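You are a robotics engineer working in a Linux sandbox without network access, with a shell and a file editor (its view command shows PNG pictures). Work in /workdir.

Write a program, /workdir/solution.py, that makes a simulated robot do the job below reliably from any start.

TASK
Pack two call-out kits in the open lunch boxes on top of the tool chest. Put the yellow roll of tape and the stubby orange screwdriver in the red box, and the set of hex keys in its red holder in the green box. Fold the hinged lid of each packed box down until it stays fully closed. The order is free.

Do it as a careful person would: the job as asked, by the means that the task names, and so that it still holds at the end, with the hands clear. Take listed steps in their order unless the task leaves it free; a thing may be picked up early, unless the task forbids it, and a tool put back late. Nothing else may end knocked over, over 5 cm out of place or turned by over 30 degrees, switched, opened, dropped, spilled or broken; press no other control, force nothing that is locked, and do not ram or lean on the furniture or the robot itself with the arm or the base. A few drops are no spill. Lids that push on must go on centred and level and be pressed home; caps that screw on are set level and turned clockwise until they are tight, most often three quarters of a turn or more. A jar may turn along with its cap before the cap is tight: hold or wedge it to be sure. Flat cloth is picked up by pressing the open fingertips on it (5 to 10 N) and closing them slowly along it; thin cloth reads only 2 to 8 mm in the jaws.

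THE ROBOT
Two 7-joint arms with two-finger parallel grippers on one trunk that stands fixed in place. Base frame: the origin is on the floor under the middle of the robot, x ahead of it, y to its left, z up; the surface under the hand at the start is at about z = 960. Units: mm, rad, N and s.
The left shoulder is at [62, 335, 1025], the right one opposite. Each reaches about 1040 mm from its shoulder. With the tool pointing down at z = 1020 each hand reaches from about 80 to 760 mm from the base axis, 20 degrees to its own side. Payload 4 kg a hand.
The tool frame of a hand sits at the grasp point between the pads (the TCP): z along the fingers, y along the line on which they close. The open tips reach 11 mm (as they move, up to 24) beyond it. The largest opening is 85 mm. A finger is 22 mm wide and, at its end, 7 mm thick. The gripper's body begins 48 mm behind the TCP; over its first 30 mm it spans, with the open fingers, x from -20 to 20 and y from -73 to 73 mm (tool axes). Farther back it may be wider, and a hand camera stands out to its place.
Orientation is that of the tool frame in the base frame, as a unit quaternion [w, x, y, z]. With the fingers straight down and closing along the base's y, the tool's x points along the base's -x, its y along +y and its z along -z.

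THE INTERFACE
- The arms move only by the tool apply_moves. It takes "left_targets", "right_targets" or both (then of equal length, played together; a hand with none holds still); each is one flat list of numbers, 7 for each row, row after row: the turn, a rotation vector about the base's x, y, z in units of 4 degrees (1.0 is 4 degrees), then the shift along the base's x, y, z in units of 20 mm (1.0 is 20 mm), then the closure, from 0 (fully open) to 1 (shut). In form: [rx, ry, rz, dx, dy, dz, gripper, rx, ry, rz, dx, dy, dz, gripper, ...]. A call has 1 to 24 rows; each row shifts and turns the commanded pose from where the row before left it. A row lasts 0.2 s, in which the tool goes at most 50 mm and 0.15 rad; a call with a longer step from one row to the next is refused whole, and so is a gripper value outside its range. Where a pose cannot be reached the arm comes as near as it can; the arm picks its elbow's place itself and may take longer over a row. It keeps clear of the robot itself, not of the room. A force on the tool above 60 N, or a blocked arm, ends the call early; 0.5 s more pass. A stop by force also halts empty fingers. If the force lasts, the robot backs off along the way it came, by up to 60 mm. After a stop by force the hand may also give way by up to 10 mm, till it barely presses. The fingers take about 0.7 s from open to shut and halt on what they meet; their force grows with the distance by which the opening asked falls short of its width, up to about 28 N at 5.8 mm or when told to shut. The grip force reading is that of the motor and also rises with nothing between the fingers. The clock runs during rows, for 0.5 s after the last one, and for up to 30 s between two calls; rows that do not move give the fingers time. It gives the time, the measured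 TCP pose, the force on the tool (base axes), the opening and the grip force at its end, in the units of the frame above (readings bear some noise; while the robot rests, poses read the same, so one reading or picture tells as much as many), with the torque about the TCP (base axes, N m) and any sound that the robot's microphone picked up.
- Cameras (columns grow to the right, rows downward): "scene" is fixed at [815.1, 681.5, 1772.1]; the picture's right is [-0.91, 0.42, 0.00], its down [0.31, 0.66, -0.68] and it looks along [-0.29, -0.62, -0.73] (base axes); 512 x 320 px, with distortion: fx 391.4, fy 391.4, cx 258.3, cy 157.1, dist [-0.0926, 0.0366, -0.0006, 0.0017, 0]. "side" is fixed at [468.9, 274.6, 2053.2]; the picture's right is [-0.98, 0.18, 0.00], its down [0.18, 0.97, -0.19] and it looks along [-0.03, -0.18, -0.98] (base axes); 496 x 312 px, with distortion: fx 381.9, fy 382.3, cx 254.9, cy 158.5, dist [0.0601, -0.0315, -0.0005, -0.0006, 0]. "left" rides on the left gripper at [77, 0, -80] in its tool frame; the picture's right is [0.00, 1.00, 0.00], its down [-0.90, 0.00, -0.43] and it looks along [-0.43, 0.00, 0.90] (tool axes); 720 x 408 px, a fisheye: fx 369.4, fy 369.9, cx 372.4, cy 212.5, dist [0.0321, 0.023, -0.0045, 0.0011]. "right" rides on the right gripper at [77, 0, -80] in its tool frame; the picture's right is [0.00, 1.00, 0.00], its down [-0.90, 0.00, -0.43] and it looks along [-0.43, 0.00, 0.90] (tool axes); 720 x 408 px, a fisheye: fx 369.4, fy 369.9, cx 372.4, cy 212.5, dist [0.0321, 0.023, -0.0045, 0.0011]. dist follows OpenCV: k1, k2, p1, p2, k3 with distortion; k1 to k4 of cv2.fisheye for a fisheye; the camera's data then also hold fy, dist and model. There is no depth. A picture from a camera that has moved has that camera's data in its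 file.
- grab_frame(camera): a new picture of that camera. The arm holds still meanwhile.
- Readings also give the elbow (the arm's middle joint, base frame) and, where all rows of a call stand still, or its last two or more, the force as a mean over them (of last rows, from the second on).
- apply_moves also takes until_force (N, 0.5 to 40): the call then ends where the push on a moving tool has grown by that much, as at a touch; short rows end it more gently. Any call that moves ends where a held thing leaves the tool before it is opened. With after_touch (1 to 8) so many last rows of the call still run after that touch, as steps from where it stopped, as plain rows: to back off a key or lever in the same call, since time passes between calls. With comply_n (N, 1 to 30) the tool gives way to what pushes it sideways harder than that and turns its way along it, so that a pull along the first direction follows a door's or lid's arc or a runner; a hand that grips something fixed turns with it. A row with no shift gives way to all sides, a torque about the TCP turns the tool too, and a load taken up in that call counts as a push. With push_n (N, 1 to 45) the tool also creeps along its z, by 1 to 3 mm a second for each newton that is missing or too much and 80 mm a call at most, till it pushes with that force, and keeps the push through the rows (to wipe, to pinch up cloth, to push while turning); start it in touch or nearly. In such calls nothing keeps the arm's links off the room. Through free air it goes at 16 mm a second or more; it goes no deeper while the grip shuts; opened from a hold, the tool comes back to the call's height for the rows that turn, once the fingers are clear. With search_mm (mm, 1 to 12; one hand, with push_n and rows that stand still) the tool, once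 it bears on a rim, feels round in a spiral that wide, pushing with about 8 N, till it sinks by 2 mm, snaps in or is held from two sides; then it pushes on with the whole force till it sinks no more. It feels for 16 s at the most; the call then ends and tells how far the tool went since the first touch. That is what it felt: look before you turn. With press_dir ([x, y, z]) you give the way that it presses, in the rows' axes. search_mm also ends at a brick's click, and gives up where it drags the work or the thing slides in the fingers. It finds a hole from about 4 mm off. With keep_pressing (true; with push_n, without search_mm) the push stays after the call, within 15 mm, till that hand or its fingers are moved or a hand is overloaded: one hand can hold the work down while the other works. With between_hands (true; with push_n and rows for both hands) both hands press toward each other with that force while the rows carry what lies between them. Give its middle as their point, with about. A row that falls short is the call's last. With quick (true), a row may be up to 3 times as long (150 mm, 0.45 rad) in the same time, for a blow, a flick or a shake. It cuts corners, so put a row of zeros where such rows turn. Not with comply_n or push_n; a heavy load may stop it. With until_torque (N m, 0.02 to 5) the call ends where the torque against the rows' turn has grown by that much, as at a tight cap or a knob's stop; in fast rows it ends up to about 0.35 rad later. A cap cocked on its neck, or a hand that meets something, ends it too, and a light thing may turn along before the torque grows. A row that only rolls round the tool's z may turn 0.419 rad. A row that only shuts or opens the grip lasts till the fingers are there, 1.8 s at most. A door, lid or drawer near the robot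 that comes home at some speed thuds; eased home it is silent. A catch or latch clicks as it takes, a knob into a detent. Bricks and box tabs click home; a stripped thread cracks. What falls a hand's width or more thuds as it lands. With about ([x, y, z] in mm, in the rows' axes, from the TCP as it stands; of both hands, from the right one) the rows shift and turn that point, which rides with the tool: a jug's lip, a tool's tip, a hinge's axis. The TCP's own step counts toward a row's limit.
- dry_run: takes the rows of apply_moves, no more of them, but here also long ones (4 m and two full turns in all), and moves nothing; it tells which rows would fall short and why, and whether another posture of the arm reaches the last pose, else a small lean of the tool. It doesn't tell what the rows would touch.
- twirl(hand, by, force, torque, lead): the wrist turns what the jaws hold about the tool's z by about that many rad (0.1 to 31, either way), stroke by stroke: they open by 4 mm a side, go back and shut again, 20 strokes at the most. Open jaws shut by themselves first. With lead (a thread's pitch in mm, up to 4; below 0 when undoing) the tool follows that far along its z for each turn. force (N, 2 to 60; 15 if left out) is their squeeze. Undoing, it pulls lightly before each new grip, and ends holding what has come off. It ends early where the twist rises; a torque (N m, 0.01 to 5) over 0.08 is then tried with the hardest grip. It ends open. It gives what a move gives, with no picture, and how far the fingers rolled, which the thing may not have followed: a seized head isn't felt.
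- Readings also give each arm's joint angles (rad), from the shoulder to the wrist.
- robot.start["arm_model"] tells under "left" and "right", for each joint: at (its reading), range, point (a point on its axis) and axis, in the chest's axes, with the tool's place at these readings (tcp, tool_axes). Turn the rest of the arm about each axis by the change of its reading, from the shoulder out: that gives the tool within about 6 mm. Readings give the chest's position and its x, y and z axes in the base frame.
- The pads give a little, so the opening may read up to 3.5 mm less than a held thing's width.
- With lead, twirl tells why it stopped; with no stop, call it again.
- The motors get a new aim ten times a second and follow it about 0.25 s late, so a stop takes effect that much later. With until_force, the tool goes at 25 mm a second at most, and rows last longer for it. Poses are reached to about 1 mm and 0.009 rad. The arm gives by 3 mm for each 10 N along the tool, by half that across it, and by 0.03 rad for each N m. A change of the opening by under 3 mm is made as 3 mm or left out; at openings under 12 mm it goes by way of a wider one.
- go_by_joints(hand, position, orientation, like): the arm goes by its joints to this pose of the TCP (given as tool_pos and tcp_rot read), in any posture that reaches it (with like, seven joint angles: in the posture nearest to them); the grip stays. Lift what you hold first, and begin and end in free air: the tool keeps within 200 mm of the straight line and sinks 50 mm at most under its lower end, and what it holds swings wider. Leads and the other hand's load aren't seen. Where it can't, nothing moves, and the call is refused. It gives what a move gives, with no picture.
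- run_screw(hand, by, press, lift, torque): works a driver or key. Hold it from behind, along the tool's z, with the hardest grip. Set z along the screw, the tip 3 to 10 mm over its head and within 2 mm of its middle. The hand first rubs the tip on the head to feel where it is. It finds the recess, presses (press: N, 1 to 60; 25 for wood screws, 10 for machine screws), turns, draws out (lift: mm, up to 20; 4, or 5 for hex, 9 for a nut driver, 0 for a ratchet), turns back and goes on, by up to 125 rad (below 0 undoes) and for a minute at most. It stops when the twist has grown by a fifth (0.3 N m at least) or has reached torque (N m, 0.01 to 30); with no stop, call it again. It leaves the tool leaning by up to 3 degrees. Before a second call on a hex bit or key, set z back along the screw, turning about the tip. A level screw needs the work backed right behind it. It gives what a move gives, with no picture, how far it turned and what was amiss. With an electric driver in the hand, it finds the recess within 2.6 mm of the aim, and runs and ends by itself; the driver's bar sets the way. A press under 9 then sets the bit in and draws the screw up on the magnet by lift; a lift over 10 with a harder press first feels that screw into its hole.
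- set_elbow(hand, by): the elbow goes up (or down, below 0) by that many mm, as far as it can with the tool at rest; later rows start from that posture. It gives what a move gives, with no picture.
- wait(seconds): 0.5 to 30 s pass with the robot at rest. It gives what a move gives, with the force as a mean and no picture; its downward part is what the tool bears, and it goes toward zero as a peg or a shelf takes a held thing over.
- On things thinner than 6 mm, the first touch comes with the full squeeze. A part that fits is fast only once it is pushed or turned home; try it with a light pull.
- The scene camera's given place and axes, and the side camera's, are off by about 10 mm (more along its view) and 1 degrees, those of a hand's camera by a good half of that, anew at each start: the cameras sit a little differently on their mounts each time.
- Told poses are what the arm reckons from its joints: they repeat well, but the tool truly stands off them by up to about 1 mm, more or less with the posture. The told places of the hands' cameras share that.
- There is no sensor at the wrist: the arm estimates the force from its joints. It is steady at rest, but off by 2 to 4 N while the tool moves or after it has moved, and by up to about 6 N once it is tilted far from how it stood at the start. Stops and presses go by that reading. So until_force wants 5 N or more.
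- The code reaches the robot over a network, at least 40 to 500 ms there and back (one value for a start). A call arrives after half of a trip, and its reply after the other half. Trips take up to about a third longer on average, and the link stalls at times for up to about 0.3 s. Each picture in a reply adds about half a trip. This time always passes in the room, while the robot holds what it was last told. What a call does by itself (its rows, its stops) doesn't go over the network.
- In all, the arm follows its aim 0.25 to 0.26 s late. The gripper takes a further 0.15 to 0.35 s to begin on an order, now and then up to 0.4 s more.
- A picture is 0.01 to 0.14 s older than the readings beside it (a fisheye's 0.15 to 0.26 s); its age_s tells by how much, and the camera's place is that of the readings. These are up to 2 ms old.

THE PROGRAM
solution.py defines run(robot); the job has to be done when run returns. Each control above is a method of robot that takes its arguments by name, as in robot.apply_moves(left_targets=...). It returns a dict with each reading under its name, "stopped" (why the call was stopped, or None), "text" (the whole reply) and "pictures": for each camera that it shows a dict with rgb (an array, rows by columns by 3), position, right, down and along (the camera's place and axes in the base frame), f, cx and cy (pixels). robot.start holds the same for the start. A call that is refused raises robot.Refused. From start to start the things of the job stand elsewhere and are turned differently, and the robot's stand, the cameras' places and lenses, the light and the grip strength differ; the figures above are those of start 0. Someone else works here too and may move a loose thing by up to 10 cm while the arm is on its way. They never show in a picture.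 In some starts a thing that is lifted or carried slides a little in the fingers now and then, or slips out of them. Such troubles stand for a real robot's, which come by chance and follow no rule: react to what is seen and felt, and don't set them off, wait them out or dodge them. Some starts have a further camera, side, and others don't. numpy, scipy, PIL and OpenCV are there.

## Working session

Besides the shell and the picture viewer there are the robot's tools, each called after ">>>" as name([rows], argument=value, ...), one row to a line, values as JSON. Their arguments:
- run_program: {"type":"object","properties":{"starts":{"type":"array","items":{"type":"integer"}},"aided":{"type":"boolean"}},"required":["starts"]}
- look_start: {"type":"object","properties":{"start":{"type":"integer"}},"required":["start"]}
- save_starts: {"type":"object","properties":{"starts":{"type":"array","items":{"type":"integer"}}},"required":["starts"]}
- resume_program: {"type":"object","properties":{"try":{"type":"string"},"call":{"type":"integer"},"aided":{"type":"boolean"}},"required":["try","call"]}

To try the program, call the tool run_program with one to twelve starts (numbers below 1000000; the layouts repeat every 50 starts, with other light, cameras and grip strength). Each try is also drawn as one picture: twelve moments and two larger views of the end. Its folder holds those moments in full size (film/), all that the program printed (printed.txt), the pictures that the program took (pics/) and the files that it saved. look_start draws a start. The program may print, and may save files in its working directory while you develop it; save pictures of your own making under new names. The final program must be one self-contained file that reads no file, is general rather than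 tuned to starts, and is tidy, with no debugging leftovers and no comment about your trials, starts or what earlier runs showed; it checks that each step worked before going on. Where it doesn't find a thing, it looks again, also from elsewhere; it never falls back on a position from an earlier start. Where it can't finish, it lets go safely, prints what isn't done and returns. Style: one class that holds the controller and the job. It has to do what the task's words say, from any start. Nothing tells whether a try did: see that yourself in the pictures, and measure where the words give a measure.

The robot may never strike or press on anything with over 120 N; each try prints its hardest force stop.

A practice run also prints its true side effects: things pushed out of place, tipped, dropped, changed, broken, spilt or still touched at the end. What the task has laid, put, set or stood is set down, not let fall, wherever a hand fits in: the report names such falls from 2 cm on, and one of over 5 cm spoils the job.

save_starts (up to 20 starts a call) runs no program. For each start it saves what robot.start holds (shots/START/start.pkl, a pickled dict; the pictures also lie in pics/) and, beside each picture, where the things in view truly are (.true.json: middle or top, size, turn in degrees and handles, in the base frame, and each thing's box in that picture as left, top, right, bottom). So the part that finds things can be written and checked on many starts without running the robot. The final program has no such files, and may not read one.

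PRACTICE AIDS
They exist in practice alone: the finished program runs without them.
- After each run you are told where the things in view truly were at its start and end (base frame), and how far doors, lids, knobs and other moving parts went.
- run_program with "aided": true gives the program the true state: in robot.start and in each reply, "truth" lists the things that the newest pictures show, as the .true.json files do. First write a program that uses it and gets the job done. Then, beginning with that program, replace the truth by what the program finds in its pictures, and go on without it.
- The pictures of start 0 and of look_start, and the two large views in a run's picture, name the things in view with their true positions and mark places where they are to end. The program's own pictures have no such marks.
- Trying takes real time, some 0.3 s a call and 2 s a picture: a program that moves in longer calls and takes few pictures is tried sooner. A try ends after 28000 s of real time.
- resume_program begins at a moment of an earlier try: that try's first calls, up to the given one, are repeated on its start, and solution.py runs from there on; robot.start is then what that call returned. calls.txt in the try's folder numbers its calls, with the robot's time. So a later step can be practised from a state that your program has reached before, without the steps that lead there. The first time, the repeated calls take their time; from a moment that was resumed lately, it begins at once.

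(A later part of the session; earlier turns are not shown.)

View /tmp/a.png

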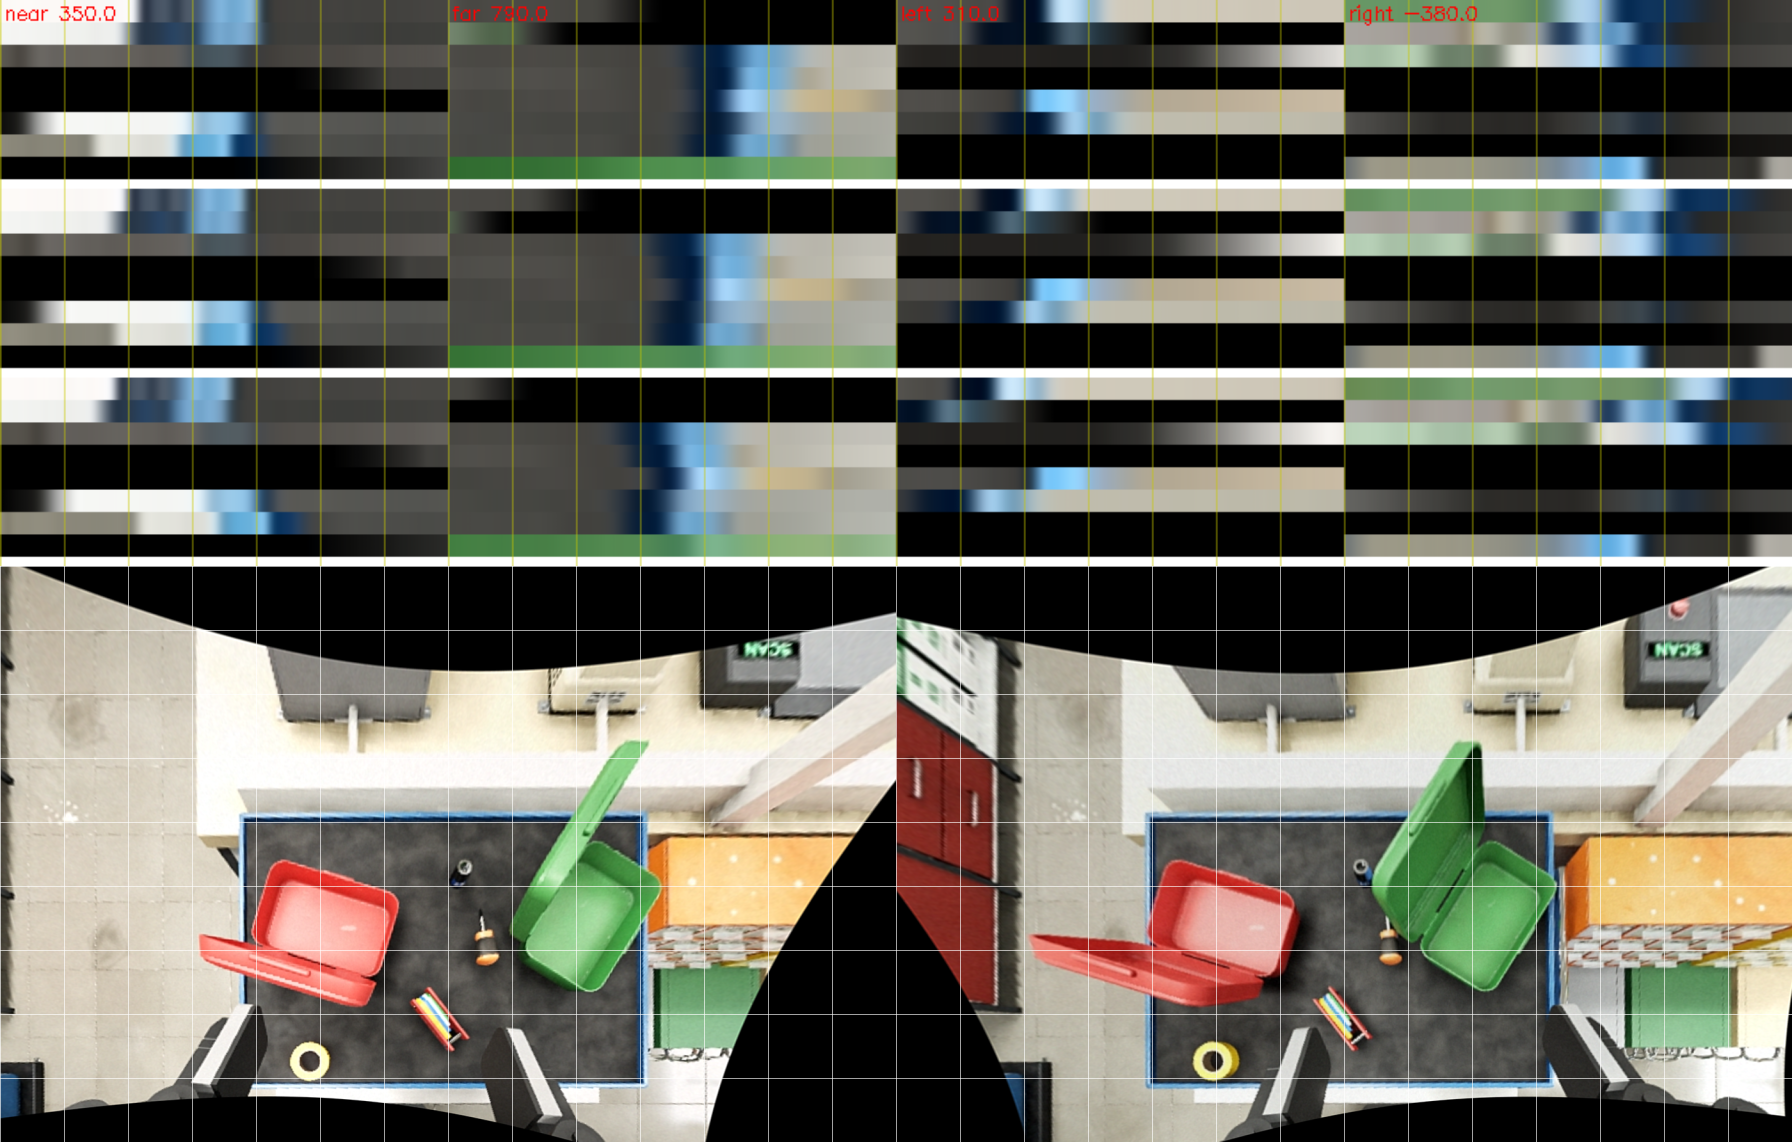

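```bash
cd /workdir; ls; ls dev runs; cat dev/lib.py; cat dev/fitbox.py; cat solution.py
```

```text
dev
pics
runs
shots
solution.py
start0
dev:
__pycache__
boxfit.pkl
cal.py
crops.py
fitbox.py
lib.py
list.py
maps.py
mont.py
mounts.py
mp.py
ov.py
ws.py

runs:
003_start0
004_start0
005_start0
006_start0
007_start0
007_start7
007_start8
008_start52
008_start53
008_start55
008_start59
008_start72
008_start73
008_start76
008_start81
import numpy as np, cv2, pickle, json
from scipy.spatial.transform import Rotation as Rot
def qR(q): return Rot.from_quat([q[1],q[2],q[3],q[0]]).as_matrix()
def Rq(R):
    q=Rot.from_matrix(R).as_quat(); return [float(q[3]),float(q[0]),float(q[1]),float(q[2])]
def rv(v): return Rot.from_rotvec(v).as_matrix()
def unit(v): v=np.array(v,float); return v/np.linalg.norm(v)
def frame(z,x):
    z=unit(z); x=np.array(x,float); x=unit(x-z*(x@z)); return np.c_[x,np.cross(z,x),z]
CAMP=np.array([77,0,-80.]); CAMR=np.array([[0,1,0],[-0.9026,0,-0.4306],[-0.4306,0,0.9026]]).T
def camR(c): return np.c_[c['right'],c['down'],c['along']]
def project(c,P):
    X=(np.atleast_2d(P)-np.array(c['position']))@camR(c)
    K=np.array([[c['f'],0,c['cx']],[0,c['fy'],c['cy']],[0,0,1]])
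    if c['model']=='fisheye':
        r=np.hypot(X[:,0],X[:,1]); th=np.arctan2(r,X[:,2]); k=c['dist']
        td=th*(1+k[0]*th**2+k[1]*th**4+k[2]*th**6+k[3]*th**8)
        s=td/np.maximum(r,1e-9)
        return np.c_[c['f']*X[:,0]*s+c['cx'],c['fy']*X[:,1]*s+c['cy']]
    return cv2.projectPoints(X,np.zeros(3),np.zeros(3),K,np.array(c['dist'],float))[0][:,0]
def rays(c,uv):
    uv=np.atleast_2d(uv).astype(float)
    K=np.array([[c['f'],0,c['cx']],[0,c['fy'],c['cy']],[0,0,1]])
    if c['model']=='fisheye':
        x=(uv[:,0]-c['cx'])/c['f']; y=(uv[:,1]-c['cy'])/c['fy']; td=np.hypot(x,y); th=td.copy(); k=c['dist']
        for _ in range(8): th=td/(1+k[0]*th**2+k[1]*th**4+k[2]*th**6+k[3]*th**8)
        s=np.sin(th)/np.maximum(td,1e-9); X=np.c_[x*s,y*s,np.cos(th)]
    else:
        n=cv2.undistortPoints(uv[:,None],K,np.array(c['dist'],float))[:,0]; X=np.c_[n,np.ones(len(n))]; X/=np.linalg.norm(X,axis=1)[:,None]
    return X@camR(c).T
class Bot:
    def __init__(s,robot):
        s.r=robot; s.last=robot.start; s.grip={'left':0.,'right':0.}; s.shots=[]
    def pose(s,h): return np.array(s.last[h+'_tool_pos']),qR(s.last[h+'_tcp_rot'])
    def rows(s,h,p,R,g=None,step=40,ang=0.13,p0=None,R0=None):
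        if p0 is None: p0,R0=s.pose(h)
        if g is None: g=s.grip[h]
        d=np.array(p)-p0; w=Rot.from_matrix(R@R0.T).as_rotvec()
        n=int(max(1,np.ceil(np.linalg.norm(d)/step),np.ceil(np.linalg.norm(w)/ang)))
        return [list(np.degrees(w)/4/n)+list(d/20/n)+[g]]*n
    def play(s,h,rows,**k):
        for i in range(0,len(rows),24):
            s.last=s.r.apply_moves(**{h+'_targets':[float(x) for r in rows[i:i+24] for x in r]},**k)
            s.grip[h]=rows[i:i+24][-1][6]
            if s.last['stopped']: print('STOP',s.last['stopped']); break
        return s.last
    def move(s,h,p,R,g=None,step=40,**k):
        s.play(h,s.rows(h,p,R,g,step),**k)
        a,b=s.pose(h); print(h,'at',a,'err',np.round(a-p,1),round(np.linalg.norm(Rot.from_matrix(b@R.T).as_rotvec()),3),'F',s.last[h+'_contact_force'],'q',s.last[h+'_joint angles'],'t',s.last['t'])
    def joints(s,h,p,R,like=None):
        k={} if like is None else {'like':[float(x) for x in like]}
        try: s.last=s.r.go_by_joints(hand=h,position=[float(x) for x in p],orientation=Rq(R),**k)
        except s.r.Refused as e: print('refused',e); return False
        a,b=s.pose(h); print(h,'J at',a,'err',np.round(a-p,1),round(np.linalg.norm(Rot.from_matrix(b@R.T).as_rotvec()),3),'q',s.last[h+'_joint angles'],'t',s.last['t'], s.last['stopped'])
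        return True
    def shot(s,cam):
        o=s.r.grab_frame(camera=cam); c=o['pictures'][cam]; s.shots.append({'cam':cam,'pic':c,'read':{k:v for k,v in s.last.items() if k!='pictures'},'o':{k:v for k,v in o.items() if k!='pictures'}}); return c
def lookpose(campos,target,down):
    z=unit(np.array(target,float)-campos); y=np.array(down,float); y=unit(y-z*(y@z)); C=np.c_[np.cross(y,z),y,z]
    R=C@CAMR.T; R=Rot.from_matrix(R).as_matrix(); return np.array(campos,float)-R@CAMP,R
def rod(a,t):
    K=np.array([[0,-a[2],a[1]],[a[2],0,-a[0]],[-a[1],a[0],0]]); t=np.asarray(t)[...,None,None]
    return np.eye(3)+np.sin(t)*K+(1-np.cos(t))*(K@K)
class Arm:
    def __init__(s,start,h):
        m=start['arm_model'][h]; o=np.array(start['chest position']); A=np.array(start['chest axes']).T
        s.at=np.array(m['at']); s.lim=np.array(m['range']); s.pt=np.array(m['point'])@A.T+o; s.ax=np.array([unit(A@a) for a in m['axis']])
        s.tcp=A@m['tcp']+o; s.R=Rot.from_matrix(A@np.array(m['tool_axes']).T).as_matrix()
    def fk(s,q):
        q=np.atleast_2d(q); n=len(q); R=np.tile(np.eye(3),(n,1,1)); t=np.zeros((n,3)); P=[];Ax=[]
        for j in range(7):
            p=R@s.pt[j]+t; P.append(p); Ax.append(R@s.ax[j])
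            R=R@rod(s.ax[j],q[:,j]-s.at[j]); t=p-R@s.pt[j]
        return R@s.tcp+t,R@s.R,np.stack(P,1),np.stack(Ax,1)
    def ik(s,p,R,q0,it=60,margin=0.05):
        p=np.atleast_2d(p); R=R.reshape(-1,3,3); q=np.array(np.broadcast_to(q0,(len(p),7)),float)
        for i in range(it):
            a,b,P,Ax=s.fk(q)
            e=np.c_[(p-a)/300,Rot.from_matrix(R@b.transpose(0,2,1)).as_rotvec()]
            J=np.concatenate([np.cross(Ax,a[:,None]-P)/300,Ax],2).transpose(0,2,1)
            for k in range(2):
                dq=(J.transpose(0,2,1)@np.linalg.solve(J@J.transpose(0,2,1)+1e-3*np.eye(6),e[...,None]))[...,0]
                if k==0:
                    bad=((q<=s.lim[:,0]+margin+1e-6)&(dq<0))|((q>=s.lim[:,1]-margin-1e-6)&(dq>0)); J=J*~bad[:,None,:]
            dq*=np.minimum(1,0.4/np.abs(dq).max(1,initial=1e-9))[:,None]
            q=np.clip(q+dq,s.lim[:,0]+margin,s.lim[:,1]-margin)
        a,b,P,Ax=s.fk(q)
        return q,np.linalg.norm(p-a,axis=1)+300*np.linalg.norm(Rot.from_matrix(R@b.transpose(0,2,1)).as_rotvec(),axis=1)
def T(az,tilt,roll=0):
    az,t=np.radians([az,tilt]); d=np.array([np.cos(az),np.sin(az),0])
    return frame(d*np.sin(t)+[0,0,-np.cos(t)],d*np.cos(t)+[0,0,np.sin(t)])@rv([0,0,np.radians(roll)])
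def go(b,h,p,R):
    A=Arm(b.r.start,h) if 'arm_model' in b.r.start else Arm(pickle.load(open('/workdir/shots/0/start.pkl','rb')),h)
    sg=1 if h=='left' else -1
    az=np.arctan2(p[1]-335*sg,p[0]-60)
    best=None
    for q7 in (0,-2,2):
        q,e=A.ik(np.array(p,float),R,[-az*sg,0.4,0,1.3,0,1.4,q7])
        if best is None or e[0]<best[1]-0.5: best=(q[0],e[0])
    if best[1]<2: return b.joints(h,p,R,best[0])
    print('no ik',p,np.round(best[0],2),round(best[1],1))
def tr(b,name):
    return [ {k:v for k,v in t.items() if k in('centre','yaw','now','tilt','handles')} for t in b.last.get('truth',[]) if t['name']==name]
from lib import *
import glob,sys
from scipy.optimize import least_squares
from scipy.ndimage import map_coordinates
np.set_printoptions(precision=2,suppress=True,linewidth=170)
Z=960.
def ring(a,b,r,z,n=5):
    t=np.linspace(0,np.pi/2,n); P=[]
    for k,(sx,sy) in enumerate(((1,1),(-1,1),(-1,-1),(1,-1))):
        u=t+k*np.pi/2; P.append(np.c_[sx*(a-r)+r*np.cos(u),sy*(b-r)+r*np.sin(u),z+0*u])
    return np.vstack(P)
S0=dict(a=105,b=69,r=22,bi=3,bi0=8,h=43,hy=71,hz=44,la=105,lb=69,l0=0,l1=28,li1=2,l2=38,li2=7,l3=44,li3=18,ang=105)
def parts(s):
    s=dict(zip(S0,s)); a,b,r=s['a'],s['b'],s['r']
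    base=np.vstack([ring(a,b,r,s['h']),ring(a-s['bi'],b-s['bi'],r-s['bi'],7),ring(a-s['bi0'],b-s['bi0'],r-s['bi0'],0)])
    a,b=s['la'],s['lb']
    lid=np.vstack([ring(a,b,r,s['l0'])]+[ring(a-s[f'li{k}'],b-s[f'li{k}'],max(r-s[f'li{k}'],3),s[f'l{k}']) for k in (1,2,3)])
    lid=(lid-[0,s['hy'],0])@rv([-np.radians(105),0,0]).T+[0,s['hy'],s['hz']]
    return [base,lid]
def place(P,q): return P@rv([0,0,q[2]]).T+[q[0],q[1],Z]
def fixed(c,x):
    c=dict(c); R=camR(c); c['position']=c['position']+R@x[:3]; R=R@rv(x[3:]/1000); c['right'],c['down'],c['along']=R.T; return c
def chroma(c,col):
    im=cv2.GaussianBlur(c['rgb'].astype(np.float32),(0,0),0.6); R,G,B=im.transpose(2,0,1); V=im.max(2)
    if col=='red': d=R-np.maximum(G,B); return d,(d>0.22*V+6)&(np.abs(G-B)<0.45*d)
    d=G-np.maximum(R,B); return d,d>0.13*V+5
def outline(c,PP):
    C=c['position']; flat=[((P[:,:2]-C[:2])/(C[2]-P[:,2:])*400).astype(np.float32) for P in PP]
    hull=[cv2.convexHull(f,returnPoints=False)[:,0] for f in flat]; out=[]; off=np.cumsum([0]+[len(P) for P in PP])
    for k,(P,f,h) in enumerate(zip(PP,flat,hull)):
        for i,j in zip(h,np.roll(h,-1)):
            n=int(np.linalg.norm(f[i]-f[j])/6+0.7)
            for t in (np.arange(n)+0.5)/max(n,1):
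                m=f[i]*(1-t)+f[j]*t; w=t*(C[2]-P[i,2])/((1-t)*(C[2]-P[j,2])+t*(C[2]-P[i,2]))
                if all(cv2.pointPolygonTest(flat[o][hull[o]],(float(m[0]),float(m[1])),True)<-8 for o in range(len(PP)) if o!=k): out.append((i+off[k],j+off[k],w))
    return np.array(out)
def measure(c,col,PP,W):
    o=outline(c,PP); P=np.vstack(PP); I,J,w=o[:,0].astype(int),o[:,1].astype(int),o[:,2:]
    X=P[I]*(1-w)+P[J]*w; uv=project(c,X); t=project(c,X+0.01*(P[J]-P[I]))-uv; t/=np.linalg.norm(t,axis=1)[:,None]
    n=np.c_[-t[:,1],t[:,0]]
    s=np.arange(-W-3,W+3.1,0.5); g=uv[:,None]+s[None,:,None]*n[:,None]
    d,m=chroma(c,col); H,Wd=d.shape
    D=map_coordinates(d,[g[...,1],g[...,0]],order=1); M=map_coordinates(m.astype(float),[g[...,1],g[...,0]],order=1)
    inside=(g[...,0]>0)&(g[...,0]<Wd-1)&(g[...,1]>0)&(g[...,1]<H-1)
    grad=(D[:,4:-8]-D[:,8:-4])*((M[:,:-12]>0.5)&(M[:,12:]<0.5)&inside[:,:-12]&inside[:,12:]); sc=s[6:-6]
    k=(grad*np.exp(-0.5*(sc/W)**2)).argmax(1); ok=grad.max(1)>8
    wt=np.maximum(grad-0.5*grad[np.arange(len(k)),k][:,None],0)*(np.abs(sc-sc[k][:,None])<2.6); e=(wt*sc).sum(1)/np.maximum(wt.sum(1),1e-6)
    return I[ok],J[ok],w[ok],(uv+e[:,None]*n)[ok],n[ok]
def load(f):
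    D=pickle.load(open(f,'rb')); V=[(h,D['start']['pictures'][h]) for h in ('left','right')]+[(s['cam'],s['pic']) for s in D['shots']]
    T=[t for t in D['truth'] if t['name']=='lunch box']; T.sort(key=lambda t:-t['centre'][1])
    return V,np.array([[*t['centre'][:2],np.radians(t['yaw'])] for t in T]),D
if __name__=='__main__':
    runs=[load(f) for f in sorted(glob.glob('../runs/00[78]*/survey.pkl'))]
    s=np.array(list(S0.values()),float); X=[np.r_[np.zeros(12),r[1].ravel()] for r in runs]
    def cam(h,c,x): return fixed(c,x[:6] if h=='left' else x[6:12])
    def res(s,x,V,M):
        P=np.vstack(parts(s)); out=[]
        for v,b,(I,J,w,uv,n) in M:
            Q=place(P,x[12+3*b:15+3*b]); out.append(((project(cam(*V[v],x),Q[I]*(1-w)+Q[J]*w)-uv)*n).sum(1))
        return np.concatenate(out)
    for it,W in enumerate((14,8,5,4,3,3)):
        Ms=[]
        for r,x in zip(runs,X):
            V=r[0]; M=[]
            for v in range(len(V)):
                for b,col in enumerate(('red','green')):
                    m=measure(cam(*V[v],x),col,[place(P,x[12+3*b:15+3*b]) for P in parts(s)],W)
                    if len(m[0]): M.append((v,b,m))
            Ms.append(M)
        for inner in range(2):
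            n=len(s); N=n+18*len(runs); H=np.zeros((N,N)); g=np.zeros(N); rs=[]
            for k,(r,x,M) in enumerate(zip(runs,X,Ms)):
                f=lambda y:res(y[:n],y[n:],r[0],M); y=np.r_[s,x]; r0=f(y); Jm=np.stack([(f(y+1e-3*e)-r0)/1e-3 for e in np.eye(len(y))],1)
                w=1/(1+(r0/(W/5))**2); idx=np.r_[np.arange(n),n+18*k+np.arange(18)]
                H[np.ix_(idx,idx)]+=Jm.T@(Jm*w[:,None]); g[idx]+=Jm.T@(w*r0); rs.append(r0)
            pr=np.r_[np.full(n,1/3.**2 if it else 100),np.tile(np.r_[[1/5.**2]*3,[1/10.**2]*3,[1/5.**2]*3,[1/10.**2]*3,np.zeros(6)],len(runs))]
            pr[0]=pr[5]=pr[7]=1e4
            d=-np.linalg.solve(H+np.diag(pr),g+pr*np.r_[s-list(S0.values()),np.concatenate(X)])
            s=s+d[:n]; X=[x+d[n+18*k:n+18*k+18] for k,x in enumerate(X)]
        r=np.concatenate(rs); print(W,len(r),np.median(np.abs(r)),np.median(r),dict(zip(S0,s.round(1).tolist())))
    for r,x in zip(runs,X): print(x[:12],(x[12:]-r[1].ravel())*[1,1,57.3,1,1,57.3])
    pickle.dump((s,X),open('boxfit.pkl','wb'))
    ims=[]
    for k in (3,9):
      for h,c in runs[k][0][2:]:
        c=cam(h,c,X[k]); im=c['rgb'][:,:,::-1].copy()
        for b in (0,1):
            PP=[place(P,X[k][12+3*b:15+3*b]) for P in parts(s)]; o=outline(c,PP); P=np.vstack(PP)
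            for u in project(c,P[o[:,0].astype(int)]*(1-o[:,2:])+P[o[:,1].astype(int)]*o[:,2:]): cv2.circle(im,tuple(np.round(u*16).astype(int)),12,(0,255,255),-1,cv2.LINE_AA,4)
        ims.append(im)
    cv2.imwrite('/tmp/a.png',np.vstack([np.hstack(ims[i:i+3]) for i in (0,3,6,9)]))
import sys; sys.path.insert(0,'/workdir/dev')
from lib import *
import io,contextlib
def run(robot):
    b=Bot(robot); truth={}
    def look(h,p,az,tilt,roll,shot=True):
        sg=1 if h=='left' else -1
        with contextlib.redirect_stdout(io.StringIO()) as f: ok=go(b,h,[p[0],p[1]*sg,p[2]],T(az*sg,tilt,roll*sg))
        if not ok: print(f.getvalue())
        if not shot: return
        b.last=robot.wait(seconds=0.5); b.shot(h)
        for t in b.shots[-1]['o']['truth']: truth[(t['name'],tuple(t['centre']))]=t
    look('right',(400,400,1330),-35,45,0,False)
    for h in ('left','right'):
        look(h,(450,130,1360),-5,45,0)
        look(h,(590,70,1280),-20,30,65)
        look(h,(610,310,1300),-15,28,-55)
        if h=='left': look(h,(400,400,1330),-35,45,0,False)
    pickle.dump({'start':robot.start,'shots':b.shots,'truth':list(truth.values())},open('survey.pkl','wb'))
```

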